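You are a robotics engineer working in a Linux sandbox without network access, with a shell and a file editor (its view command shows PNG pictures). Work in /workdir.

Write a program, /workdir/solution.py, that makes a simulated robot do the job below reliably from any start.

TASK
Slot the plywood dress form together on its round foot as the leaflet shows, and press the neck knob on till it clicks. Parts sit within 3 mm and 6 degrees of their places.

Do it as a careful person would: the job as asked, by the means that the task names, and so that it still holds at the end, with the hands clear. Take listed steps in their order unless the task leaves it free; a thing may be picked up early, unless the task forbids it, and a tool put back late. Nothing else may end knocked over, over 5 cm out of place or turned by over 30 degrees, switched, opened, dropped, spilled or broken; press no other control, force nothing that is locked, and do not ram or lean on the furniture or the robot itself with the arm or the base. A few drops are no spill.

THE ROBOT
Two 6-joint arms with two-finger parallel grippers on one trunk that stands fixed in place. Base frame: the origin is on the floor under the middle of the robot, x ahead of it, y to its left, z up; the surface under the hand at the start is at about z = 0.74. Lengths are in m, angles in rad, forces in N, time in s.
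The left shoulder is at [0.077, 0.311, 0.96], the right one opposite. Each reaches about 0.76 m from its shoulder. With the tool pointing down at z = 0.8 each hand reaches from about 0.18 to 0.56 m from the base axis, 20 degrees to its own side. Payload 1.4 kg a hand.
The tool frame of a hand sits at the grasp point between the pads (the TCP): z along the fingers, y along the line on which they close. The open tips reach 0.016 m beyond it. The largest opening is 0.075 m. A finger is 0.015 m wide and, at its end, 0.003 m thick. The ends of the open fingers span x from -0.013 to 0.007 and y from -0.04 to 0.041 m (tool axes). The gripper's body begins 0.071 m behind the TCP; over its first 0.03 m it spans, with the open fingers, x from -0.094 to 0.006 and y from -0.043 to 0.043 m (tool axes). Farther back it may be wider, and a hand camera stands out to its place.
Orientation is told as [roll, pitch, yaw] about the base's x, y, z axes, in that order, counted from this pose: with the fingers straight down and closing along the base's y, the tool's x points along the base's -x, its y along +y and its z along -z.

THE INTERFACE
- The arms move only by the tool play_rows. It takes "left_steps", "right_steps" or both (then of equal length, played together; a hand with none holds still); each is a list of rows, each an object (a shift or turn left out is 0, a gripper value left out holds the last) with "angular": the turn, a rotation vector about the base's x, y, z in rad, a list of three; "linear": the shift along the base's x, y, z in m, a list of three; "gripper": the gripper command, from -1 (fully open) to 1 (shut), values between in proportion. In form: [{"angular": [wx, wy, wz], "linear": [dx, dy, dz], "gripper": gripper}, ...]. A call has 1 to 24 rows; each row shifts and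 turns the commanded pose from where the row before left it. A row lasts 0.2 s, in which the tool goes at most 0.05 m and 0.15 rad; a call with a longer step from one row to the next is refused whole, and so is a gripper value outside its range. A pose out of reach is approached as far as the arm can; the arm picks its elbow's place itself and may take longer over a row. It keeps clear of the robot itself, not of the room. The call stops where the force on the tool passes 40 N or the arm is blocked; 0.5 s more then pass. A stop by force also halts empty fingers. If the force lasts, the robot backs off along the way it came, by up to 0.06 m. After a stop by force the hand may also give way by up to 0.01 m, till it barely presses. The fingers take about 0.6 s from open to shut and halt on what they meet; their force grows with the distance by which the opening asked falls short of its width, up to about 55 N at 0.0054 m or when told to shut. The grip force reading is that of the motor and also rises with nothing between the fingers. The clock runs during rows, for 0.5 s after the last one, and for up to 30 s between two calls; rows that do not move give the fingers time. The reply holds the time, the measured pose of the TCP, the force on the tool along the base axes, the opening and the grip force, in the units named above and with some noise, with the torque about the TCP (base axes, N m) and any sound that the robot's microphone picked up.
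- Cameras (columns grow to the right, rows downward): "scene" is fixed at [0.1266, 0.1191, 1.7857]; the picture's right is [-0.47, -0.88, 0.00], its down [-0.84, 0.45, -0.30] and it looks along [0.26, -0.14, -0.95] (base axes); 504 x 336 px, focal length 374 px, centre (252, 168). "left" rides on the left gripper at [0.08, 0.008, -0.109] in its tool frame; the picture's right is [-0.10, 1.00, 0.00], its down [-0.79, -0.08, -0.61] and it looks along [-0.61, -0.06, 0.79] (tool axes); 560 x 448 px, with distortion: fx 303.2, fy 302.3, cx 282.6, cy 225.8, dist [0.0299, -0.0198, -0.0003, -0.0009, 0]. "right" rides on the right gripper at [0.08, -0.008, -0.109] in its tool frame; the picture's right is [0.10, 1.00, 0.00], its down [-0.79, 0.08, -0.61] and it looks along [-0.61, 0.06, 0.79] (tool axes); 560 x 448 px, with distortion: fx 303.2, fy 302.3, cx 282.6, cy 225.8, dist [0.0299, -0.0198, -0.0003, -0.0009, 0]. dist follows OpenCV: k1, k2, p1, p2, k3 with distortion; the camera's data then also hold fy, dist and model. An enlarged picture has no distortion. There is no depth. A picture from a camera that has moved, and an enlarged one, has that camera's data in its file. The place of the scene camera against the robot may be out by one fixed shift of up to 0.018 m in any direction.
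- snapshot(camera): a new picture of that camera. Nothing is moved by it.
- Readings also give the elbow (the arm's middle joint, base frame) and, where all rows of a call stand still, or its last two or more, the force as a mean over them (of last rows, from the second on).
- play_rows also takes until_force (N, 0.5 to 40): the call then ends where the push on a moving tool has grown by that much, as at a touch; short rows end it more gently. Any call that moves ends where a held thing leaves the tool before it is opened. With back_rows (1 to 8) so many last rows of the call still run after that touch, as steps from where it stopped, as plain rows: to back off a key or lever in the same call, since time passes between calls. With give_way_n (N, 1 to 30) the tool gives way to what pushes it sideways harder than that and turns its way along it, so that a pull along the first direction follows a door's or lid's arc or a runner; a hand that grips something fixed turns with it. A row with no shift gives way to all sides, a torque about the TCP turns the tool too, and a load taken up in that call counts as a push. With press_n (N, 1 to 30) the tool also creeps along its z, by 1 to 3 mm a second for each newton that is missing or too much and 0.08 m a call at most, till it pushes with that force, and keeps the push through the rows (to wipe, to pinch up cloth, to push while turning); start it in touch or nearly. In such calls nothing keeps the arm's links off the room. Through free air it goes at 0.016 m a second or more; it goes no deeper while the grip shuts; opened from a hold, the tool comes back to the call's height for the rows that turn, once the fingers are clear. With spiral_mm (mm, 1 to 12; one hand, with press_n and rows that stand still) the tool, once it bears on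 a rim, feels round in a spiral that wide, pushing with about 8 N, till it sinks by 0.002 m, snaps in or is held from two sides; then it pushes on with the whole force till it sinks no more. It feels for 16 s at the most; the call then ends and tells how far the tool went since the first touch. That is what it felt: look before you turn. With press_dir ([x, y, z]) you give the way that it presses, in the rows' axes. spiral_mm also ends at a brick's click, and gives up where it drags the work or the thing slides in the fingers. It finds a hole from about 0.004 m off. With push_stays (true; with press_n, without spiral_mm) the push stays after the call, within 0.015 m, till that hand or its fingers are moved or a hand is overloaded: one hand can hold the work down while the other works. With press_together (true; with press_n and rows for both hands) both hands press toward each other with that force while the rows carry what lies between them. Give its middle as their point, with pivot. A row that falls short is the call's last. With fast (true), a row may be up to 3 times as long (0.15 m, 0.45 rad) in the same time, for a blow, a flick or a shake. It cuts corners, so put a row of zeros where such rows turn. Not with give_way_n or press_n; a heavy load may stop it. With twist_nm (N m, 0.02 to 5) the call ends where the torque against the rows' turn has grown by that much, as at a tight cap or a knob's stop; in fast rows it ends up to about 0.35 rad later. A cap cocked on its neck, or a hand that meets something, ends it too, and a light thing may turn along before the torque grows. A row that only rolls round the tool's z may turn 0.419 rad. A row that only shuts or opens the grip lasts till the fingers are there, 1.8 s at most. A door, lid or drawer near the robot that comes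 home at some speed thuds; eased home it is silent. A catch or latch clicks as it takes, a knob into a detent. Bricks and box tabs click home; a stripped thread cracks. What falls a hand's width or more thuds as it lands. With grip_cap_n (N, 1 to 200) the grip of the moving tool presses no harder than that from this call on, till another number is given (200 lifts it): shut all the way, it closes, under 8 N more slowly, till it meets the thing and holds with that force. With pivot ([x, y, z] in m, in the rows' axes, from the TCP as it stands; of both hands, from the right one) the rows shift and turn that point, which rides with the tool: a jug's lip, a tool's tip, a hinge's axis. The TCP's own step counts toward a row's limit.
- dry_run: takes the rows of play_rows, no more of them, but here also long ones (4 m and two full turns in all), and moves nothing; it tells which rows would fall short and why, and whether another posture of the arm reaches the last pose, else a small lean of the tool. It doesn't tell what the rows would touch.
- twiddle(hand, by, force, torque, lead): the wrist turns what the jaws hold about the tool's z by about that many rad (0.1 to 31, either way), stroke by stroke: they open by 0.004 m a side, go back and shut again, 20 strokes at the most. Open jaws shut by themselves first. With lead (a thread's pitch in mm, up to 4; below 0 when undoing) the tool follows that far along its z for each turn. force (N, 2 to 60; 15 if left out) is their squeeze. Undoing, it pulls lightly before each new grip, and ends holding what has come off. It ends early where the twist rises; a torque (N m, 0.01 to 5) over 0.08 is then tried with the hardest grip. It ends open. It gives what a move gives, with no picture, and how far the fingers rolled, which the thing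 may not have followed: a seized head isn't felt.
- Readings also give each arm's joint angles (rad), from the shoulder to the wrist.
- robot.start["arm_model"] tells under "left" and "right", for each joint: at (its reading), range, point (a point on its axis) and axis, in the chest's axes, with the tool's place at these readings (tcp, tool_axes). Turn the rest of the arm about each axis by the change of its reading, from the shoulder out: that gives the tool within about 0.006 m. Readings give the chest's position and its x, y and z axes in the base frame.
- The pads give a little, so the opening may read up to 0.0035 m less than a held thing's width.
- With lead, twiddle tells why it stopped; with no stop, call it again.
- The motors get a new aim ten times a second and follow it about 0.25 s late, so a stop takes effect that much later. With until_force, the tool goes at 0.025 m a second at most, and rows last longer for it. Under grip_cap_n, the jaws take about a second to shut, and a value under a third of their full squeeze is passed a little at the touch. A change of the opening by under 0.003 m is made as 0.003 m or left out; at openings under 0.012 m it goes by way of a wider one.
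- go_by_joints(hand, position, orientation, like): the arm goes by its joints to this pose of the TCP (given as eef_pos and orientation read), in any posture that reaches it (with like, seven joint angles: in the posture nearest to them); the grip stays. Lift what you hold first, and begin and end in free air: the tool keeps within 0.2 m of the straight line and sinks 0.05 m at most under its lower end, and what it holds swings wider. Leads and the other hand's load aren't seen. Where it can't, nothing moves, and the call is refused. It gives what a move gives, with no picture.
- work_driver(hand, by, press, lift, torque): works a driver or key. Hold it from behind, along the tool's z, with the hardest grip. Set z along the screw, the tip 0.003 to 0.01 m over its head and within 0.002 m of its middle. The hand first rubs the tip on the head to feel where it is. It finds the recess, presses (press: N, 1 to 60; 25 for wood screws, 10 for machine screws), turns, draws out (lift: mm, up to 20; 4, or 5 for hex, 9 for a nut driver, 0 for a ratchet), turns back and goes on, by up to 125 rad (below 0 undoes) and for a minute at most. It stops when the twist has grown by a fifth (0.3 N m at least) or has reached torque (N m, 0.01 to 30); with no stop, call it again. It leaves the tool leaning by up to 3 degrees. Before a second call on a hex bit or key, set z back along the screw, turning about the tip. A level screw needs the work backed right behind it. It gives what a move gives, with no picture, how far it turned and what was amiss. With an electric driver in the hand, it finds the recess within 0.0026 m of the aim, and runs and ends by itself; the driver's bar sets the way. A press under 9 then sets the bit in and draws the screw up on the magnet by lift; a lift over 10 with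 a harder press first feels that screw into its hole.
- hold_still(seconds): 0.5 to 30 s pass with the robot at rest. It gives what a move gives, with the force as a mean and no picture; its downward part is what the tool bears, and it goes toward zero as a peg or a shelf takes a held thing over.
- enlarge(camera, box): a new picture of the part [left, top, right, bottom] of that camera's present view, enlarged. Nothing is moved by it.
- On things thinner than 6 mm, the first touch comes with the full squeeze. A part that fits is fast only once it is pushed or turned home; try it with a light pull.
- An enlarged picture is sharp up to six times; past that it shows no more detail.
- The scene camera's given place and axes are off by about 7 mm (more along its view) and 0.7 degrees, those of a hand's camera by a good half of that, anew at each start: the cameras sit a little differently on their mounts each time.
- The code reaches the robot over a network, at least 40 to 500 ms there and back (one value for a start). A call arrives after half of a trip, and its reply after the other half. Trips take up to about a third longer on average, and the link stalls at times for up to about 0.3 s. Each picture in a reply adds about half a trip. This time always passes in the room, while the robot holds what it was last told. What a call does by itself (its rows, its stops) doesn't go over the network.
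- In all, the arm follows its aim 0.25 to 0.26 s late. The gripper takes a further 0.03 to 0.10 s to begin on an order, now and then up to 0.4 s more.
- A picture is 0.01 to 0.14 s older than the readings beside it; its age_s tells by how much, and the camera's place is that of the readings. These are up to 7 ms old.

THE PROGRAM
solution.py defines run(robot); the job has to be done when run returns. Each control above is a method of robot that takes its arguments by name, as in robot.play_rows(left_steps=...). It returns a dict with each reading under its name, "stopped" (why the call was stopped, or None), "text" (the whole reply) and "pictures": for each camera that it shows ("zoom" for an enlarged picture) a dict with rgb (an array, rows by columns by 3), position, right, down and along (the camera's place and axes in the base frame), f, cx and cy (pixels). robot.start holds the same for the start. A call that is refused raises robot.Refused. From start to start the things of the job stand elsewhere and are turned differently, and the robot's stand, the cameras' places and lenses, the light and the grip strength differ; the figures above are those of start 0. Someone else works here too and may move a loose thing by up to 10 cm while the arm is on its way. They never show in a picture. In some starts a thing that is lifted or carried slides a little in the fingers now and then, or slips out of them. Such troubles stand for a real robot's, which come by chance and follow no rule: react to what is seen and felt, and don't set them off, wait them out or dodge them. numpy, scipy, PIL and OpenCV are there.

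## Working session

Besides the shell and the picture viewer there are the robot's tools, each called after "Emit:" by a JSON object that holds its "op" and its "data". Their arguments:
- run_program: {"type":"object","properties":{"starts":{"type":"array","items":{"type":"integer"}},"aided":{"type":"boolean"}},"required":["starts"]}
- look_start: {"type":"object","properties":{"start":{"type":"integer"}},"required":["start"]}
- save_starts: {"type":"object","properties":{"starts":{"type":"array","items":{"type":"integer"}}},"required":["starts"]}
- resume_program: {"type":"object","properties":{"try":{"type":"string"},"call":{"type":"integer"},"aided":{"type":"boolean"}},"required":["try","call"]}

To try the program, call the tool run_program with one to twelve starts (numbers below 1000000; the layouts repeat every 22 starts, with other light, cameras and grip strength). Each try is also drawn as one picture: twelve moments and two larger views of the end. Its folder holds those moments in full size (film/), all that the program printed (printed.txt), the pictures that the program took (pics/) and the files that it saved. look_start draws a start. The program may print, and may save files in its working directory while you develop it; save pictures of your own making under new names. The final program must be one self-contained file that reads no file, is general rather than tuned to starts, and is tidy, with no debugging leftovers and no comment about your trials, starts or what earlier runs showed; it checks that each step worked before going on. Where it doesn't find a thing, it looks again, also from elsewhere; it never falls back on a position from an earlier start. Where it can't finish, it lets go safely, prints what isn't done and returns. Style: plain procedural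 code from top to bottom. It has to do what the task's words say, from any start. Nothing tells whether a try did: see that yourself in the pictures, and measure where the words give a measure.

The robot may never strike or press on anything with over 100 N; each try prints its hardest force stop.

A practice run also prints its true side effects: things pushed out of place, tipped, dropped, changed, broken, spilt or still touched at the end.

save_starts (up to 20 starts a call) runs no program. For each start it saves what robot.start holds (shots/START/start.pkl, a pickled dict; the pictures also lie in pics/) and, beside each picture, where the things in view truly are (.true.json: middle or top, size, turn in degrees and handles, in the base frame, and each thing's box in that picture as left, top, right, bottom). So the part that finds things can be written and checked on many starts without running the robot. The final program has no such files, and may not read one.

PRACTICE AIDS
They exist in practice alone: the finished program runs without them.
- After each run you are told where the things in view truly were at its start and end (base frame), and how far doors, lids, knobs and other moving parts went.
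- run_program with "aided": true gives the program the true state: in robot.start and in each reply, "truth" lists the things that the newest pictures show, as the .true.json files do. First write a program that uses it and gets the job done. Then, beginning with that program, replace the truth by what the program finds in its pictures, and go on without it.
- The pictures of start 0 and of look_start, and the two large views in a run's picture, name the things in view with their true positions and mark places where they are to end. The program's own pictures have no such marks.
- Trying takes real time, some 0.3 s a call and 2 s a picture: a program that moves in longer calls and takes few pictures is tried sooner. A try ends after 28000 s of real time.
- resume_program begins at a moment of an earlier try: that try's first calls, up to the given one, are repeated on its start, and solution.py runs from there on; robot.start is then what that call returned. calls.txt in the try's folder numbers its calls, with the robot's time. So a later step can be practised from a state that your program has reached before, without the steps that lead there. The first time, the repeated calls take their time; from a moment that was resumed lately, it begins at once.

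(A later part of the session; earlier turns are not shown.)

View /workdir/pics/a.png

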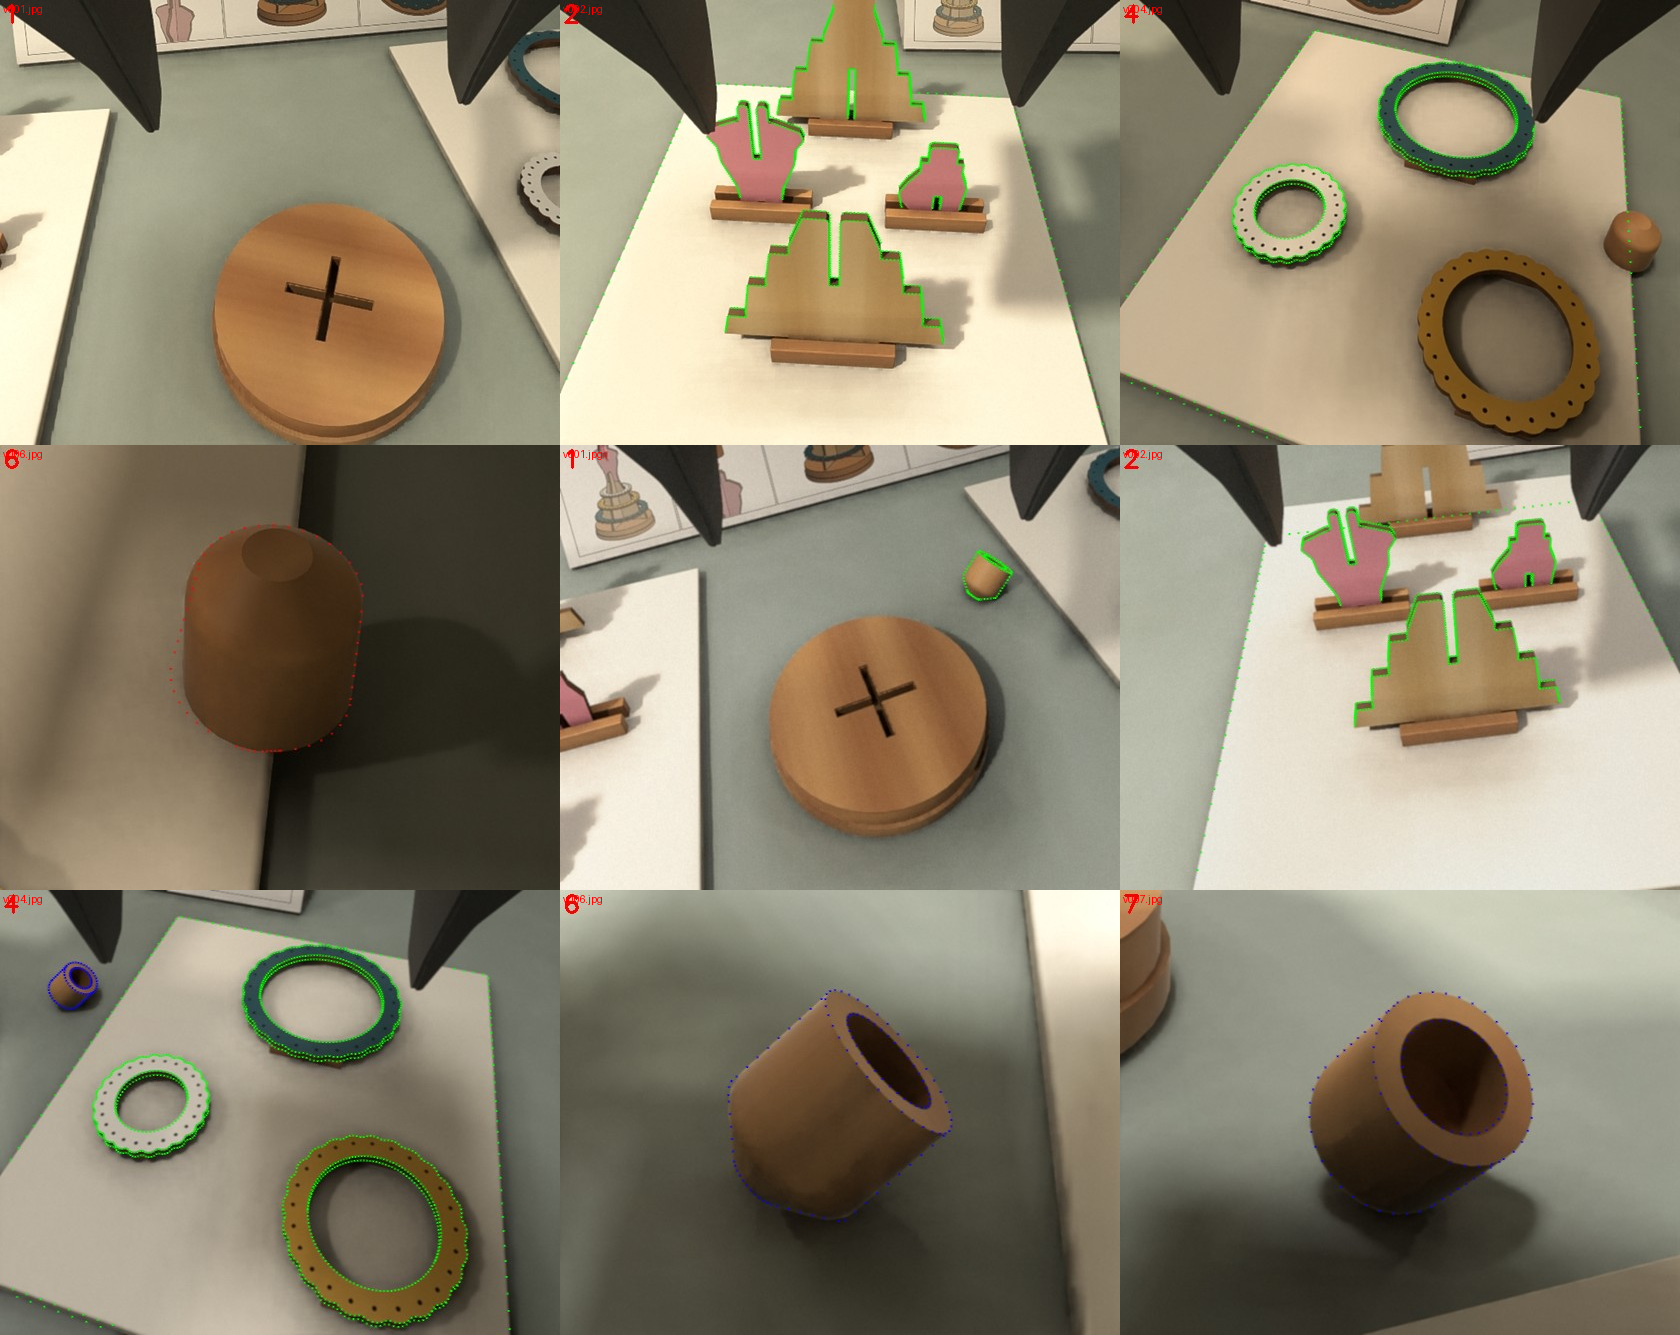

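```bash
cd /workdir/dev; ls; wc -l src/*.py hooks.py; cat build.sh; cat src/a_geometry.py src/b_shapes.py
```

```text
ba.py
base.py
build.sh
c1.py
cal0.pkl
cal5.pkl
cal8.pkl
core.py
est0.py
f1.py
f2.py
f3.py
f4.py
g1.py
g2.py
g3.py
geo.py
hooks.py
k0.py
kin.py
kinlib.py
mont.py
o0.txt
o1.py
o5.txt
o8.txt
ov0.py
p5.pkl
rect0.py
shapes0.py
src
t1.py
t2.py
t3.py
t4.py
t5.py
w5.pkl
   87 src/a_geometry.py
  144 src/b_shapes.py
   98 src/c_arm.py
  166 src/d_world.py
  276 src/e_vision.py
  147 src/f_motion.py
  115 src/g_finding.py
    5 src/h_task.py
   59 hooks.py
 1097 total
#!/bin/bash
# build.sh [test file | final]
cd /workdir/dev
cat src/*.py > core.py
if [ "$1" = final ]; then cp core.py ../solution.py; else cat core.py hooks.py $1 > ../solution.py; fi
python3 -c "import ast;ast.parse(open('/workdir/solution.py').read())"
"""Slot the plywood dress form together on its foot and press the neck knob on.

Every part is known by its outline. One Kalman filter holds the poses of the parts together with the
errors of both arms and cameras; each picture is matched against the outlines and fed into it.
One hand carries a part while the camera of the other watches the joint.
Poses are 4 x 4 matrices in metres; outlines, spreads and angles are written in mm and degrees.
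"""
import cv2
import numpy as np
from scipy.spatial import ConvexHull
from scipy.spatial.transform import Rotation

MM = 0.001
X, Y, Z = np.eye(3)
RANDOM = np.random.default_rng(0)


class Setback(Exception):
    """A step went wrong in a way that calls for a fresh look and another go."""


# ---------------------------------------------------------------- geometry

def unit(v):
    return v / np.maximum(np.linalg.norm(v, axis=-1, keepdims=True), 1e-12)


def spin(vector):
    return cv2.Rodrigues(np.asarray(vector, float))[0]


def turn(axis, degrees):
    return spin(np.radians(degrees) * axis)


def pose(axes=np.eye(3), place=(0, 0, 0)):
    T = np.eye(4)
    T[:3, :3], T[:3, 3] = axes, place
    return T


def inverse(T):
    return pose(T[:3, :3].T, -T[:3, :3].T @ T[:3, 3])


def apply(T, points):
    return np.asarray(points) @ T[:3, :3].T + T[:3, 3]


def shifted(T, step):
    return pose(T[:3, :3], T[:3, 3] + step)


def from_twist(twist):
    return pose(spin(twist[:3]), twist[3:])


def to_twist(T):
    return np.r_[Rotation.from_matrix(T[:3, :3]).as_rotvec(), T[:3, 3]]


def adjoint(T):
    A = np.zeros((6, 6))
    A[:3, :3] = A[3:, 3:] = T[:3, :3]
    A[3:, :3] = np.cross(T[:3, 3], T[:3, :3].T).T
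    return A


def apart(A, B):
    """The distance between two poses in mm and in degrees."""
    twist = to_twist(inverse(A) @ B)
    return np.linalg.norm(twist[3:]) / MM, np.degrees(np.linalg.norm(twist[:3]))


def heading_of(direction):
    return np.degrees(np.arctan2(direction[1], direction[0]))


def wrapped(degrees, period=360):
    return (degrees + period / 2) % period - period / 2


def variances(spread):
    """The covariance of a twist whose spread is given as three angles and three lengths."""
    return np.diag(np.r_[np.radians(spread[:3]), np.multiply(spread[3:], MM)] ** 2)


# ---------------------------------------------------------------- shapes

UPRIGHT = np.array([X, Z, -Y]).T


def circle(radius, count=96):
    angles = np.arange(count) * 2 * np.pi / count
    return np.c_[np.cos(angles), np.sin(angles)] * np.reshape(radius, (-1, 1))


def slab(loops, low, high, axes=np.eye(3)):
    """A solid cut from sheet, with a signed distance map of its outline."""
    corner = loops[0].min(0) - 12
    size = loops[0].max(0) + 12 - corner
    cell = max(0.25, size.max() / 600)
    mask = np.zeros((size[::-1] / cell).astype(int) + 1, np.uint8)
    cv2.fillPoly(mask, [np.round((loop - corner) / cell * 16).astype(np.int32) for loop in loops], 1, shift=4)
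    field = cv2.distanceTransform(1 - mask, cv2.DIST_L2, 5) - cv2.distanceTransform(mask, cv2.DIST_L2, 5)
    return dict(axes=axes, field=field * cell * MM, corner=corner * MM, cell=cell * MM,
                low=np.r_[loops[0].min(0), low] * MM, high=np.r_[loops[0].max(0), high] * MM)


def outline_distance(solid, points):
    index = (points[..., :2] - solid['corner']) / solid['cell']
    inside = np.clip(np.round(index).astype(int), 0, np.array(solid['field'].shape[::-1]) - 1)
    beyond = np.linalg.norm(np.trunc(index - inside), axis=-1) * solid['cell']
    return solid['field'][inside[..., 1], inside[..., 0]] + beyond


def solid_distance(solid, points):
    points = points @ solid['axes']
    sideways = outline_distance(solid, points)
    through = np.maximum(solid['low'][2] - points[..., 2], points[..., 2] - solid['high'][2])
    return np.hypot(np.maximum(sideways, 0), np.maximum(through, 0)) + np.minimum(np.maximum(sideways, through), 0)


def rim(loop, height, side, step, axes=np.eye(3)):
    """Edge samples round a face that looks along side * z: point, tangent, both normals, is it a crease."""
    rows = []
    for a, b in zip(loop, np.roll(loop, -1, 0)):
        t, count = unit(b - a), int(np.linalg.norm(b - a) / step + 0.65)
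        for k in range(count):
            point = np.r_[a + (b - a) * (k + 0.5) / count, height] * MM
            rows.append(np.r_[axes @ point, axes @ [*t, 0], axes @ [0, 0, side], axes @ [t[1], -t[0], 0], 1])
    return np.array(rows)


def face(solid, side, step):
    """Points well inside one face of a slab, each with its normal."""
    grid = np.mgrid[tuple(slice(solid['low'][i], solid['high'][i], step * MM) for i in (0, 1))].reshape(2, -1).T
    grid = grid[outline_distance(solid, grid) < -2 * MM]
    points = np.c_[grid, np.full(len(grid), solid['high' if side > 0 else 'low'][2])]
    return np.c_[points @ solid['axes'].T, np.tile(solid['axes'][:, 2] * side, (len(grid), 1))]


def sheet_shape(loops, low, high, colour, axes=np.eye(3), step=1.6):
    solid = slab(loops, low, high, axes)
    edges = [rim(loop, height, side, step, axes) for loop in loops for height, side in ((low, -1), (high, 1))]
    return dict(solids=[solid], edges=np.concatenate(edges), colour=colour,
                skin=np.r_[face(solid, 1, 2.5 * step), face(solid, -1, 2.5 * step)])


def panel_shape(colour, one_side, other_side=None):
    outline = np.r_[one_side, np.array(other_side or one_side)[::-1] * [-1, 1]]
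    return sheet_shape([outline], -2, 2, colour, UPRIGHT)


def hoop_shape(colour, outer, inner, scallop):
    crests = np.cos(np.pi * wrapped(np.arange(144), 6) / 6)
    return sheet_shape([circle(outer - scallop * (1 - crests), 144), circle(inner, 60)[::-1]], 0, 4, colour, step=2.4)


def foot_shape():
    arm = np.array([(2.3, 2.3), (22.7, 2.3), (22.7, -2.3)])
    cross = np.concatenate([arm @ turn(Z, 90 * k)[:2, :2] for k in range(4)])
    top, bottom = slab([circle(58), cross], -14, 0), slab([circle(60)], -22, -14)
    edges = np.r_[rim(circle(58), 0, 1, 3), rim(cross, 0, 1, 1.6), rim(circle(60), -22, -1, 3)]
    return dict(solids=[top, bottom], edges=edges, skin=face(top, 1, 8), colour='orange')


def knob_shape():
    profile = np.array([(8.5, 10), (8.5, 0), (13, 0), (13, 19.8), (5, 27), (0, 27)]) * MM
    along = unit(np.diff(profile, axis=0))
    normals = np.c_[along[:, 1], 0 * along[:, 0], -along[:, 0]]
    corners, along = np.insert(profile, 1, 0, axis=1), np.insert(along, 1, 0, axis=1)
    half, edges, skin = turn(Z, 5), [], []
    for R in (turn(Z, angle) for angle in range(0, 360, 10)):
        for i in range(1, 5):
            edges.append(np.r_[R @ corners[i], R @ Y, R @ normals[i - 1], R @ normals[i], i < 3])
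        for i, count in ((1, 1), (2, 9), (3, 5)):
            for k in range(count):
                point, normal = R @ (corners[i] + (corners[i + 1] - corners[i]) * (k + 0.5) / count), R @ normals[i]
                edges.append(np.r_[point, R @ along[i], half @ normal, half.T @ normal, 0])
                skin.append(np.r_[point, normal])
    solids = [slab([circle(13)], 0, 19.8), slab([circle(9)], 19, 23.4), slab([circle(5)], 23, 27)]
    return dict(solids=solids, edges=np.array(edges), skin=np.array(skin[::2]), colour='orange')


def slot_below(depth):
    return [(2.2, depth), (2.2, 1.5), (3.7, 0)]


def slot_above(top, floor):
    return [(3.7, top), (2.2, top - 1.5), (2.2, floor)]


SKIRT = [(21, 0), (22, 1), (22, 12), (53, 12), (50, 28), (41.4, 28), (41.4, 32.5), (38.6, 54), (30.4, 54),
         (30.4, 58.5), (27.6, 78), (19.4, 78), (19.4, 83), (13, 102)]
SHOULDER = [(13, 0), (12.6, 12), (13.6, 23), (21.1, 44.5), (22.1, 56), (27, 64), (25, 70), (8, 77.5), (8, 86.3),
            (6.3, 88)]
NECK = [(12, 44), (12, 52), (8, 52), (8, 62.3), (6.3, 64)]
BOARD = np.array([(-125, -140), (125, -140), (125, 140), (-125, 140)], float)
SHAPES = {
    'foot': foot_shape(),
    'short skirt': panel_shape('tan', SKIRT + slot_above(102, 57)),
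    'tall skirt': panel_shape('tan', slot_below(57) + SKIRT + [(13, 126)] + slot_above(126, 114)),
    'large hoop': hoop_shape('teal', 54, 42, 1.5),
    'middle hoop': hoop_shape('yellow', 43, 31, 1.5),
    'small hoop': hoop_shape('white', 32, 20, 1.5),
    'wide bodice': panel_shape('pink', slot_below(12) + SHOULDER + slot_above(88, 48)),
    'narrow bodice': panel_shape('pink', slot_below(24) + [(13, 0), (21, 14), (23, 26), (18.5, 35)] + NECK,
                                 slot_below(24) + [(13, 0), (14.5, 18), (16, 32)] + NECK),
    'knob': knob_shape(),
    'panel board': sheet_shape([BOARD], -8, 0, 'white', step=7),
}
SHAPES['hoop board'] = SHAPES['panel board']
PANELS = ('short skirt', 'tall skirt', 'wide bodice', 'narrow bodice')
HOOPS = ('large hoop', 'middle hoop', 'small hoop')
BOARDS = {'panel board': PANELS, 'hoop board': HOOPS}
# Hues as the logarithms of red over green and of green over blue, then the tolerance of each.
HUES = {'orange': (0.25, 0.32, 0.09, 0.16), 'tan': (0.16, 0.29, 0.08, 0.14), 'pink': (0.38, -0.07, 0.16, 0.14),
        'teal': (-0.26, -0.06, 0.17, 0.15), 'yellow': (0.21, 0.68, 0.12, 0.28), 'white': (0.02, 0.02, 0.11, 0.12)}
TABLE = 0.74


def middle_of(name):
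    points = SHAPES[name]['edges'][:, :3]
    return (points.min(0) + points.max(0)) / 2


def radius_of(name):
    return np.linalg.norm(SHAPES[name]['edges'][:, :3] - middle_of(name), axis=1).max()
```

```bash
cd /workdir/dev; cat src/c_arm.py src/d_world.py
```

```text
# ---------------------------------------------------------------- arms and grippers

HANDS = {'left': 1, 'right': -1}
DOWN = np.diag([-1.0, 1, -1])
FLANGE = np.array([[0, 0, 1.0], [0, 1, 0], [-1, 0, 0]])
LOWEST = np.array([-2.583, -1.536, 0.035, -1.536, 0.035, -2.059])
HIGHEST = np.array([3.019, 2.059, 3.054, 1.536, 3.107, 2.059])
STRAIGHT = np.array([0, 0, np.pi / 2, 0, np.pi / 2, 0])
MASSES = np.array([0, 0, 1.15, 0.75, 0.6, 0, 0.75])
YIELD = np.array([0, 0.0006, 0.0008, 0.006, 0.01, 0])
WIDEST = 0.075
PAD = np.array([1.5, 0, 6.5]) * MM
# Cross-sections of a finger in the tool's frame: z, far x, near x, inner and outer y from the pad.
FINGER = np.array([(12.5, -4.8, 7.1, 0, 2.6), (-13.8, -28, 7.1, 1, 7.2), (-56, -66, 7.5, 3, 24), (-70, -78, 7.5, 4, 24)])
PALM = np.array([(x, y, z) for x in (-94, 7) for y in (-45, 45) for z in (-70, -105)]) * MM
# The camera, its stalk and the housing as balls: x, y, z, radius.
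BALLS = np.array([(88, 0, -120, 30), (40, 0, -135, 22), (-44, 0, -115, 42), (-44, 0, -166, 42)]) * MM


def shoulder(hand):
    return np.array([0.06, 0.3 * HANDS[hand], 0.96])


def tool_axes(heading, pitch):
    """Fingers that lean forward from straight down by the pitch and close across the heading."""
    return turn(Z, heading) @ turn(Y, -pitch) @ DOWN


def arm_chain(hand, joints):
    """A point and the axis of each joint, and the tool's pose."""
    side = HANDS[hand]
    links = ((shoulder(hand), -side * Z), ((0.02, 0, 0), Y), ((0, 0, 0.264), Y), ((0.245, 0, 0.06), Y),
             ((0.074, 0, 0), side * Z), ((0, 0, 0), -side * X))
    R, point, points, axes = np.eye(3), np.zeros(3), [], []
    for (offset, axis), angle in zip(links, joints - STRAIGHT):
        point = point + R @ offset
        points.append(point)
        axes.append(R @ axis)
        R = R @ spin(axis * angle)
    return np.array(points), np.array(axes), pose(R @ FLANGE, point + R @ [0.1663, 0, -0.044])


def arm_joints(hand, T):
    """The joint angles for a tool pose, and how far it lies inside the arm's reach."""
    side = HANDS[hand]
    wrist = apply(T, [-0.044, 0, -0.1663]) - shoulder(hand)
    swing = np.arctan2(wrist[1], wrist[0])
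    R = spin(-swing * Z) @ T[:3, :3] @ FLANGE.T
    pitch, yaw = np.arctan2(-R[2, 0], R[0, 0]), np.arcsin(np.clip(R[1, 0], -1, 1))
    rest = (spin(pitch * Y) @ spin(yaw * Z)).T @ R
    out, up = np.hypot(*wrist[:2]) - 0.02 - 0.074 * np.cos(pitch), wrist[2] + 0.074 * np.sin(pitch)
    upper, fore = 0.264, np.hypot(0.245, 0.06)
    bend = np.arccos(np.clip((out ** 2 + up ** 2 - upper ** 2 - fore ** 2) / (2 * upper * fore), -1, 1))
    lift = np.arctan2(out, up) - np.arctan2(fore * np.sin(bend), upper + fore * np.cos(bend))
    elbow = bend + np.arctan2(0.06, 0.245)
    joints = STRAIGHT + [-side * swing, lift, elbow - np.pi / 2, pitch - lift - elbow + np.pi / 2, side * yaw,
                         -side * np.arctan2(rest[2, 1], rest[1, 1])]
    return joints, upper + fore - np.hypot(out, up)


def gravity_torques(hand, joints):
    points, axes, T = arm_chain(hand, joints)
    arms = np.r_[points, [apply(T, [-0.03, 0, -0.1])]] - points[:, None]
    torques = arms[..., 0] * axes[:, None, 1] - arms[..., 1] * axes[:, None, 0]
    return 9.81 * np.triu(torques * MASSES, 1).sum(1)


def finger_corners(sections, side, opening):
    return np.array([(x, side * (y + opening / 2 / MM), z) for z, far, near, inner, outer in sections
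                     for x in (far, near) for y in (inner, outer)]) * MM


def finger_edges(opening):
    """Samples of the edges that outline the fingers in the hand's own camera."""
    lines = (((7.1, 0.3, 12.5), (7.1, 2.5, 12.5), 3), ((7.1, 2.5, 12.5), (7, 7.2, -13.8), 16),
             ((7, 7.2, -13.8), (7.5, 24.2, -55.7), 24), ((-4.8, -0.6, 11.7), (-50.8, 2.2, -39.2), 24))
    rows = []
    for side in (1, -1):
        for a, b, count in lines:
            a, b = ((np.array(end) * MM + Y * opening / 2) * [1, side, 1] for end in (a, b))
            rows += [np.r_[a + (b - a) * t, unit(b - a)] for t in np.linspace(0, 1, count + 4)[2:-2]]
    return np.array(rows)


def gripper_hulls(opening):
    corners = [finger_corners(part, side, opening) for side in (1, -1) for part in (FINGER[:2], FINGER[1:])]
    return [ConvexHull(points).equations for points in corners + [PALM]]


def gripper_balls(opening):
    """Balls that cover the hand: x, y, z, radius."""
    sections = np.array([np.interp(np.arange(-12.5, 70, 3.3), -FINGER[:, 0], column) for column in FINGER.T]).T
    fingers = np.concatenate([finger_corners(sections, side, opening).reshape(-1, 2, 2, 3) for side in (1, -1)])
    fingers = (fingers[:, 0] + np.linspace(0, 1, 4)[:, None, None, None] * (fingers[:, 1] - fingers[:, 0])).reshape(-1, 3)
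    palm = [(x, y, -78, 8) for x in np.linspace(-86, -1, 9) for y in np.linspace(-37, 37, 8)]
    return np.r_[np.c_[fingers, np.zeros(len(fingers))], np.array(palm) * MM, BALLS]


# ---------------------------------------------------------------- the filter

ARM_SPREADS = {'base': (0.5, 0.8, 0.5, 6, 6, 6), 'camera': (0.4, 0.4, 0.4, 5, 5, 5)}
JOINT_SPREAD = np.radians([0.9, 0.6, 0.6, 2.2, 2.2, 2.2])
WOBBLE = (0.2, 0.2, 0.2, 0.8, 0.8, 0.8)
NAMES = ['scene', *SHAPES, *HANDS] + [f'{hand} {part}' for hand in HANDS for part in ('base', 'joints', 'sag', 'camera')]
SLOTS = {name: slice(6 * k, 6 * k + 6) for k, name in enumerate(NAMES)}
SIZE = 6 * len(NAMES)


def picture_pose(picture):
    axes = np.array([picture[key] for key in ('right', 'down', 'along')]).T
    return pose(Rotation.from_matrix(axes).as_matrix(), picture['position'])


def read_pose(reply, hand):
    return pose(Rotation.from_euler('xyz', reply[hand + '_orientation']).as_matrix() @ DOWN, reply[hand + '_eef_pos'])


def new_world(robot):
    """All that is known: the filter's state and covariance, and what each thing rests on or in."""
    world = dict(robot=robot, x=np.zeros(SIZE), P=np.zeros((SIZE, SIZE)), local={}, parent={}, reply=robot.start,
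                 told={}, mount={}, white={}, racked=set(), last_seen={}, seated=[])
    put(world, 'scene', picture_pose(robot.start['pictures']['scene']), None, variances((0.7, 0.7, 0.7, 12, 12, 12)))
    for hand in HANDS:
        world['told'][hand] = read_pose(robot.start, hand)
        world['mount'][hand] = inverse(world['told'][hand]) @ picture_pose(robot.start['pictures'][hand])
        put(world, hand + ' base', pose(place=shoulder(hand)), None, variances(ARM_SPREADS['base']))
        put(world, hand + ' joints', None, None, np.diag(JOINT_SPREAD ** 2))
        put(world, hand + ' sag', None, None, np.diag((0.8 * YIELD) ** 2))
        put(world, hand, np.eye(4), None, variances(WOBBLE))
        put(world, hand + ' camera', world['mount'][hand], hand, variances(ARM_SPREADS['camera']))
    return world


def put(world, name, local, parent, covariance):
    slot = SLOTS[name]
    world['local'][name], world['parent'][name] = local, parent
    world['x'][slot] = world['P'][slot] = world['P'][:, slot] = 0
    world['P'][slot, slot] = covariance


def things(world):
    return [name for name in SHAPES if name in world['local']]


def held_by(world, hand):
    return next((name for name in things(world) if world['parent'][name] == hand), None)


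def joint_errors(world, hand, torques):
    return world['x'][SLOTS[hand + ' joints']] + (YIELD + world['x'][SLOTS[hand + ' sag']]) * torques


def base_error(world, hand):
    return where(world, hand + ' base') @ pose(place=-shoulder(hand))


def true_tool(world, hand, joints):
    """Where the tool truly is at these joint readings."""
    bent = joints + joint_errors(world, hand, gravity_torques(hand, joints))
    return base_error(world, hand) @ arm_chain(hand, bent)[2] @ from_twist(world['x'][SLOTS[hand]])


def frame(world, name):
    """The pose of a body in the base frame, and how its twist there depends on the state."""
    T, J = np.eye(4), np.zeros((6, SIZE))
    if name in HANDS:
        joints = arm_joints(name, world['told'][name])[0]
        torques = gravity_torques(name, joints)
        points, axes, T = arm_chain(name, joints + joint_errors(world, name, torques))
        T, J = base_error(world, name) @ T, frame(world, name + ' base')[1]
        screws = adjoint(base_error(world, name)) @ np.c_[axes, np.cross(points, axes)].T
        J[:, SLOTS[name + ' joints']], J[:, SLOTS[name + ' sag']] = screws, screws * torques
    elif world['parent'][name]:
        T, J = frame(world, world['parent'][name])
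    T = T @ world['local'][name] @ from_twist(world['x'][SLOTS[name]])
    J[:, SLOTS[name]] += adjoint(T)
    return T, J


def where(world, name):
    return frame(world, name)[0]


def middle(world, name):
    return apply(where(world, name), middle_of(name))


def relative(world, base, name):
    """The pose of a body seen from another, and how its own twist depends on the state."""
    (A, Ja), (B, Jb) = frame(world, base), frame(world, name)
    return inverse(A) @ B, adjoint(inverse(B)) @ (Jb - Ja)


def attach(world, name, parent):
    """From now on the thing moves with this parent, or with nothing."""
    T, J = frame(world, name)
    T, D = relative(world, parent, name) if parent else (T, adjoint(inverse(T)) @ J)
    F = np.eye(SIZE)
    F[SLOTS[name]] = D
    world['local'][name], world['parent'][name], world['P'] = T, parent, F @ world['P'] @ F.T
    world['x'][SLOTS[name]] = 0


def about(T, centre, spread):
    """The covariance of a body's own twist when it stirs about a point, in the base frame's axes."""
    A = adjoint(inverse(T) @ pose(place=centre))
    return A @ variances(spread) @ A.T


def loosen(world, name, spread):
    T = where(world, name)
    world['P'][SLOTS[name], SLOTS[name]] += about(T, T[:3, 3], spread)


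def unrest(world, name):
    """How a thing may have stirred unseen, for one unit of doubt."""
    Q, parent, T = np.zeros((SIZE, SIZE)), world['parent'][name], where(world, name)
    if parent in HANDS:
        own = about(T, where(world, parent)[:3, 3], (1, 1, 1, 0.7, 0.7, 0.7))
    elif parent:
        Q, own = unrest(world, parent), about(T, T[:3, 3], (0.5, 0.5, 0.5, 0.3, 0.3, 0.8))
    else:
        lean = 0.05 if name == 'foot' else 0.7
        own = about(T, T[:3, 3], (lean, lean, 1.2, 1, 1, lean / 2))
    Q[SLOTS[name], SLOTS[name]] += own + variances((0, 0, 2.5 * (name in HOOPS), 0, 0, 0))
    return Q


def absorb(world, camera, name, seen, noise):
    """Take in a measured pose of a body in a camera's frame."""
    start, P = world['x'], world['P']
    for _ in range(3):
        T, D = relative(world, camera, name)
        S = D @ P @ D.T + noise
        gain = np.linalg.solve(S, D @ P).T
        world['x'] = start + gain @ (to_twist(inverse(T) @ seen) + D @ (world['x'] - start))
    P = P - gain @ S @ gain.T
    world['P'] = (P + P.T) / 2
    for thing in things(world):
        world['local'][thing] = world['local'][thing] @ from_twist(world['x'][SLOTS[thing]])
        world['x'][SLOTS[thing]] = 0


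def note_tool(world, hand, told):
    """Take in a new reading of a tool; what its model does not explain fades as it travels."""
    distance, angle = apart(world['told'][hand], told)
    keep, slot = np.exp(-(distance + 3 * angle) / 150), SLOTS[hand]
    world['told'][hand] = told
    world['x'][slot] *= keep
    world['P'][slot] *= keep
    world['P'][:, slot] *= keep
    world['P'][slot, slot] += (1 - keep ** 2) * variances(WOBBLE)
    slot = SLOTS[hand + ' joints']
    world['P'][slot, slot] += (1 - keep ** 2) * np.diag((0.015 * JOINT_SPREAD) ** 2)


def joints_for(world, hand, T):
    """The joint readings at which the tool truly has this pose, and the margin left to the arm's limits."""
    T = inverse(base_error(world, hand)) @ T @ inverse(from_twist(world['x'][SLOTS[hand]]))
    joints, slack = arm_joints(hand, T)
    joints = joints - joint_errors(world, hand, gravity_torques(hand, joints))
    return joints, min(slack, 0.1 * np.minimum(joints - LOWEST, HIGHEST - joints).min())
```

```bash
cd /workdir/dev; cat src/e_vision.py
```

```text
# ---------------------------------------------------------------- vision

RAIL = 0.013


def sample(image, pixels):
    pixels = pixels.astype(np.float32)
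    return cv2.remap(image, pixels[..., 0], pixels[..., 1], cv2.INTER_LINEAR)


def white_of(picture):
    """The hue that white has in a camera, from the brightest unclipped pixels of a wide picture."""
    rgb = picture['rgb'].reshape(-1, 3)
    levels = np.log(rgb[rgb.max(1) < 252] + 4.0)
    hues = -np.diff(levels[levels.sum(1) > np.percentile(levels.sum(1), 88)], axis=1)
    return np.clip(np.median(hues, axis=0), (-0.08, 0), (0.1, 0.17))


def make_view(picture, camera, white):
    """A picture without distortion, with its hues, its gradients and the distances from its edges."""
    rgb, f = picture['rgb'], picture['f']
    if 'dist' in picture:
        lens = np.array([[f, 0, picture['cx']], [0, picture['fy'], picture['cy']], [0, 0, 1]])
        maps = cv2.initUndistortRectifyMap(lens, picture['dist'], None, lens * [1, f / lens[1, 1], 1],
                                           rgb.shape[1::-1], cv2.CV_32F)
        rgb = cv2.remap(rgb, *maps, cv2.INTER_CUBIC, borderMode=cv2.BORDER_REPLICATE)
    levels = np.log(cv2.GaussianBlur(rgb.astype(np.float32), (0, 0), 1.2) + 4)
    hues = -np.diff(levels, axis=2) - white * np.clip((255 - rgb.max(2, keepdims=True)) / 10, 0, 1)
    r, g, b = cv2.split(cv2.GaussianBlur(np.log(rgb.astype(np.float32) + 20), (0, 0), 0.9))
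    tone = cv2.merge([(r + g + b) / 3, 1.5 * (r - g), 1.2 * (g - b)])
    gx, gy = (cv2.Sobel(tone, cv2.CV_32F, *order, scale=1 / 8) for order in ((1, 0), (0, 1)))
    xx, xy, yy = (gx * gx).sum(2), (gx * gy).sum(2), (gy * gy).sum(2)
    angle, strength = 0.5 * np.arctan2(2 * xy, xx - yy), np.sqrt(xx + yy)
    grid, across = np.dstack(np.indices(angle.shape)[::-1]), np.dstack([np.cos(angle), np.sin(angle)])
    ridge = (strength > 0.02) & (strength >= sample(strength, grid + across)) & (strength > sample(strength, grid - across))
    lines = [ridge & (np.abs(wrapped(np.degrees(angle) - 15 * k, 180)) < 17) for k in range(12)]
    distances = [cv2.distanceTransform((~line).astype(np.uint8), cv2.DIST_L2, 3) for line in lines]
    return dict(camera=camera, rgb=rgb, f=f, centre=np.array([picture['cx'], picture['cy']]) - 0.5, gx=gx, gy=gy,
                size=np.array(rgb.shape[1::-1]), hues=hues, light=levels.mean(2), distances=np.minimum(distances, 99))


def likeness(view, colour):
    """For each pixel, from 0 to 1, how well it has that colour."""
    if colour not in view:
        off = (((view['hues'] - HUES[colour][:2]) / HUES[colour][2:]) ** 2).sum(2)
        darkest = np.percentile(view['light'], 95) - 0.9 if colour == 'white' else 3.0
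        view[colour] = (np.clip(4 * (view['light'] - darkest), 0, 1) / (1 + off ** 3)).astype(np.float32)
    return view[colour]


def project(view, points):
    return points[..., :2] / np.maximum(points[..., 2:], 0.01) * view['f'] + view['centre']


def in_picture(view, points, border=4):
    pixels = project(view, points)
    return (points[..., 2] > 0.03) & (pixels > border).all(-1) & (pixels < view['size'] - 1 - border).all(-1)


def look_up(image, pixels, *layer):
    pixels = np.round(pixels).astype(int)
    return image[(*layer, np.clip(pixels[..., 1], 0, image.shape[-2] - 1), np.clip(pixels[..., 0], 0, image.shape[-1] - 1))]


def edge_normals(T, edges, shifts=0):
    """The unit normals of edge samples in the picture, and the nearest of the twelve directions."""
    points, tangents = apply(T, edges[:, :3]) + shifts, edges[:, 3:6] @ T[:3, :3].T
    along = tangents[:, :2] * points[..., 2:] - points[..., :2] * tangents[:, 2:]
    normals = unit(along[..., ::-1] * [-1, 1])
    return normals, np.round(heading_of(normals.T).T / 15).astype(int) % 12


def nearness(view, points, directions, blur):
    """For rows of edge points, from 0 to 1, how near they lie to edges of the picture that run their way."""
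    near = 1 / (1 + (look_up(view['distances'], project(view, points), directions) / blur) ** 2)
    return np.where(in_picture(view, points, 0), near, 0.15).mean(-1)


def behind_slab(solid, points, eye, margin):
    points = points @ solid['axes']
    rays = eye @ solid['axes'] - points + 1e-9
    a, b = (solid['low'] - margin - points) / rays, (solid['high'] + margin - points) / rays
    enter, leave = np.maximum(np.minimum(a, b).max(1), 0), np.minimum(np.maximum(a, b).min(1), 1)
    hidden = enter < leave
    t = enter[hidden, None] + (leave - enter)[hidden, None] * np.linspace(0, 1, 14)
    passed = points[hidden, None] + t[..., None] * rays[hidden, None]
    hidden[hidden] = (outline_distance(solid, passed) < margin - 0.2 * MM).any(1)
    return hidden


def behind_hull(planes, points, eye, margin):
    slopes = (eye - points) @ planes[:, :3].T + 1e-9
    t = (margin - points @ planes[:, :3].T - planes[:, 3]) / slopes
    return np.where(slopes < 0, t, 0).max(1) < np.where(slopes > 0, t, 1).min(1)


def screens(world, camera, name):
    """All that may hide a thing from a camera: a test, its shape, and the camera's pose in its frame."""
    eye = where(world, camera)
    found = [(behind_slab, solid, inverse(where(world, other)) @ eye) for other in things(world)
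             if other != name and other not in BOARDS for solid in SHAPES[other]['solids']]
    return found + [(behind_hull, hull, inverse(where(world, hand)) @ eye) for hand in HANDS
                    for hull in gripper_hulls(world['reply'][hand + '_opening'])]


def facing(name, T, racked):
    """The edge and skin samples of a thing that look toward the camera."""
    edges, skin, eye = SHAPES[name]['edges'], SHAPES[name]['skin'], inverse(T)[:3, 3]
    rays = unit(eye - edges[:, :3])
    one, other = (rays * edges[:, 6:9]).sum(1) > 0, (rays * edges[:, 9:12]).sum(1) > 0
    edges = edges[((one != other) | one & (edges[:, 12] > 0)) & (np.abs((rays * edges[:, 3:6]).sum(1)) < 0.97)]
    skin = skin[(unit(eye - skin[:, :3]) * skin[:, 3:]).sum(1) > 0.25]
    lowest = RAIL if racked else -1
    return edges[edges[:, 2] > lowest], skin[skin[:, 2] > lowest]


def visible(view, name, T, racked, others):
    """The edge and skin samples that a view shows of a thing at this pose, and their share of the edges."""
    edges, skin = facing(name, T, racked)
    points = np.r_[edges[:, :3] + 0.4 * MM * (edges[:, 6:9] + edges[:, 9:12]), skin[:, :3] + 0.4 * MM * skin[:, 3:]]
    shown = np.ones(len(points), bool)
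    for solid in SHAPES[name]['solids']:
        shown &= ~behind_slab(solid, points, inverse(T)[:3, 3], 0)
    whole = shown[:len(edges)].sum()
    points = apply(T, points)
    shown &= in_picture(view, points)
    for test, shape, eye in others:
        shown[shown] = ~test(shape, apply(eye, points[shown]), eye[:3, 3], 0.7 * MM)
    return edges[shown[:len(edges)]], skin[shown[len(edges):]], shown[:len(edges)].sum() / max(whole, 1)


def thinned(rows, count):
    return rows[np.linspace(0, len(rows) - 1, min(len(rows), count)).astype(int)]


def best_twist(view, edges, T, covariance):
    """Draw poses from the covariance and breed the one whose edges lie best on those of the picture."""
    edges = thinned(edges, 150)
    directions, root = edge_normals(T, edges)[1], np.linalg.cholesky(covariance + 1e-12 * np.eye(6))

    def placed(draws):
        twists = draws @ root.T
        axes = T[:3, :3] @ Rotation.from_rotvec(twists[:, :3]).as_matrix()
        return (edges[:, :3] @ axes.transpose(0, 2, 1) + apply(T, twists[:, 3:])[:, None]).astype(np.float32)

    def scores(draws, blur):
        return nearness(view, placed(draws), directions, blur) - 0.004 * (draws ** 2).sum(1)

    motion = 20 * (project(view, placed(0.05 * np.eye(6))) - project(view, placed(np.zeros((1, 6))))).reshape(6, -1)
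    power, modes = np.linalg.eigh(motion @ motion.T / len(edges))
    pixels = np.sqrt(np.maximum(power, 1e-9))
    blur = max(1.5, pixels.max() / 7)
    draws = RANDOM.normal(size=(2000, 6)) @ (modes * np.minimum(1.2, pixels / blur / 2)).T
    draws[0] = 0
    draws = draws[np.r_[0, np.argsort(-scores(draws, blur))[:19]]]
    while True:
        for _ in range(2):
            steps = RANDOM.normal(size=(len(draws), 30, 6)) @ (modes * np.minimum(0.5, 0.5 * blur / pixels)).T
            steps[:, 0] = 0
            brood = draws[:, None] + steps
            marks = scores(brood.reshape(-1, 6), blur).reshape(len(draws), -1)
            draws, marks = brood[np.arange(len(draws)), marks.argmax(1)], marks.max(1)
        if blur <= 1.5:
            return root @ draws[marks.argmax()]
        draws, blur = draws[np.argsort(-marks)[:max(6, len(draws) * 2 // 3)]], max(1.5, 0.6 * blur)


def edge_offsets(view, pixels, normals, blur):
    """How far along its normal the picture's edge lies from each sample, and how sure that is."""
    steps = np.arange(-int(2.5 * blur) - 2, int(2.5 * blur) + 3)
    places = pixels[:, None] + normals[:, None] * steps[:, None]
    gx, gy = sample(view['gx'], places), sample(view['gy'], places)
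    nx, ny = normals[:, 0, None, None], normals[:, 1, None, None]
    across, along = np.linalg.norm(gx * nx + gy * ny, axis=2), np.linalg.norm(gy * nx - gx * ny, axis=2)
    before, peak, after = across[:, :-2], across[:, 1:-1], across[:, 2:]
    clean = np.maximum(peak - 1.5 * along[:, 1:-1] - 0.006, 0) * (peak > before) * (peak >= after)
    offsets = steps[1:-1] + np.clip(0.5 * (before - after) / np.minimum(before - 2 * peak + after, -1e-9), -1, 1)
    weights = clean / (clean + 0.025) * np.exp(-0.5 * (offsets / blur) ** 2)
    total = weights.sum(1)
    return (weights * offsets).sum(1) / (total + 1e-9), total / (total + 0.15)


def fit_edges(view, edges, T, twist, covariance):
    """Settle the edges on the picture's: the pose, its covariance and the share of edges borne out."""
    prior = np.linalg.inv(covariance + 1e-12 * np.eye(6))
    finest = max(0.8, 0.22 * MM * view['f'] / apply(T, edges[:, :3].mean(0))[2])
    for blur in finest * np.array([2.5, 2, 1.5, 1.2, 1, 1, 1]):
        seen = T @ from_twist(twist)
        points, normals = apply(seen, edges[:, :3]), edge_normals(seen, edges)[0]
        slopes = np.c_[normals, -(normals * points[:, :2]).sum(1) / points[:, 2]] * view['f'] / points[:, 2:]
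        slopes = slopes @ seen[:3, :3]
        H = np.c_[np.cross(edges[:, :3], slopes), slopes]
        offsets, sure = edge_offsets(view, project(view, points), normals, blur)
        weighed = H.T * sure / (1.5 * finest) ** 2
        twist = twist + np.linalg.solve(weighed @ H + prior, weighed @ offsets - prior @ twist)
    centre = edges[:, :3].mean(0)
    depth = np.r_[0, 0, 0, inverse(seen)[:3, 3] - centre] * 0.05 * MM / np.linalg.norm(edges[:, :3].std(0))
    noise = np.linalg.inv(weighed @ H + prior / 25) + np.outer(depth, depth) + about(np.eye(4), centre, (0.08,) * 6)
    return T @ from_twist(twist), noise, np.mean(sure > 0.5)


def measure(view, name, T, covariance, racked, others):
    """Match a thing in a view near this pose; the mark runs from 0 to 1."""
    edges = visible(view, name, T, racked, others)[0]
    if len(edges) < 25:
        return dict(mark=0, share=0)
    twist = best_twist(view, edges, T, covariance)
    edges, skin, share = visible(view, name, T @ from_twist(twist), racked, others)
    if len(edges) < 25:
        return dict(mark=0, share=0)
    seen, noise, support = fit_edges(view, edges, T, twist, covariance)
    hues = look_up(likeness(view, SHAPES[name]['colour']), project(view, apply(seen, skin[:, :3])))
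    colour = (hues.sum() + 3) / (len(hues) + 3)
    noise = noise + variances((0.4, 0.4, 0.3, 1.5, 1.5, 1.5)) * (name in BOARDS)
    return dict(pose=seen, noise=noise, share=share, skin=len(skin), mark=support * min(1, colour / 0.7))


def observe(world, view, name, doubt=3):
    """Measure a known thing in a view and take it in; true if it was seen."""
    camera, Q = view['camera'], unrest(world, name)
    T, D = relative(world, camera, name)
    match = measure(view, name, T, D @ (world['P'] + doubt ** 2 * Q) @ D.T, name in world['racked'],
                    screens(world, camera, name))
    if match['mark'] < 0.62 or match['share'] < 0.2:
        return False
    surprise = to_twist(inverse(T) @ match['pose'])
    for stir in (0.05, 0.3, 1, 3, 10)[:5 if match['share'] > 0.4 and match['mark'] > 0.7 else 2]:
        P = world['P'] + stir ** 2 * Q
        if surprise @ np.linalg.solve(D @ P @ D.T + match['noise'], surprise) < 20:
            world['P'] = P
            absorb(world, camera, name, match['pose'], match['noise'])
            return True
    return False


def calibrate_camera(world, hand, picture):
    """Find where the camera sits on its hand from the outline of the open fingers."""
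    view, edges = make_view(picture, hand + ' camera', 0), finger_edges(WIDEST)
    T, D = relative(world, view['camera'], hand)
    covariance = D @ world['P'] @ D.T
    seen, noise, support = fit_edges(view, edges, T, best_twist(view, edges, T, 2 * covariance), covariance)
    if support > 0.6:
        absorb(world, view['camera'], hand, seen, noise)
    return support > 0.6


def take_view(world, source, points):
    """A picture from the scene camera or a hand's, enlarged so that these points fill it."""
    lens, camera = world['robot'].start['pictures'][source], source + ' camera' * (source in HANDS)
    size = np.array(lens['rgb'].shape[1::-1])
    wide = dict(f=lens['f'], centre=np.array([lens['cx'], lens['cy']]))
    pixels = np.clip(project(wide, apply(inverse(where(world, camera)), points)), 0, size)
    span = size * np.clip((np.ptp(pixels, axis=0) / size).max(), 1 / 4.5, 1)
    corner = np.clip((pixels.min(0) + pixels.max(0) - span) / 2, 0, size - span)
    if span[0] > 0.9 * size[0]:
        picture = world['robot'].snapshot(camera=source)['pictures'][source]
    else:
        picture = world['robot'].enlarge(camera=source, box=[*corner.tolist(), *(corner + span).tolist()])['pictures']['zoom']
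    if source in HANDS:
        note_tool(world, source, picture_pose(picture) @ inverse(world['mount'][source]))
    return make_view(picture, camera, world['white'].get(source, 0))


def look(world, hand, names, also=(), doubt=3):
    """Take one picture of these things with a hand's camera; true if all of them were seen in it."""
    points = np.concatenate([apply(where(world, name), thinned(SHAPES[name]['edges'], 40)[:, :3]) for name in names])
    D = relative(world, hand + ' camera', names[0])[1]
    border = 0.003 * doubt + 2.5 * np.sqrt(np.trace((D @ world['P'] @ D.T)[3:, 3:]) / 3)
    view = take_view(world, hand, np.concatenate([points + border * axis for axis in (X, Y, Z, -X, -Y, -Z)]))
    seen = [observe(world, view, name, doubt) or observe(world, view, name, 3 * doubt) for name in names]
    for name in also:
        if name in things(world) and name not in names:
            observe(world, view, name)
    return all(seen)
```

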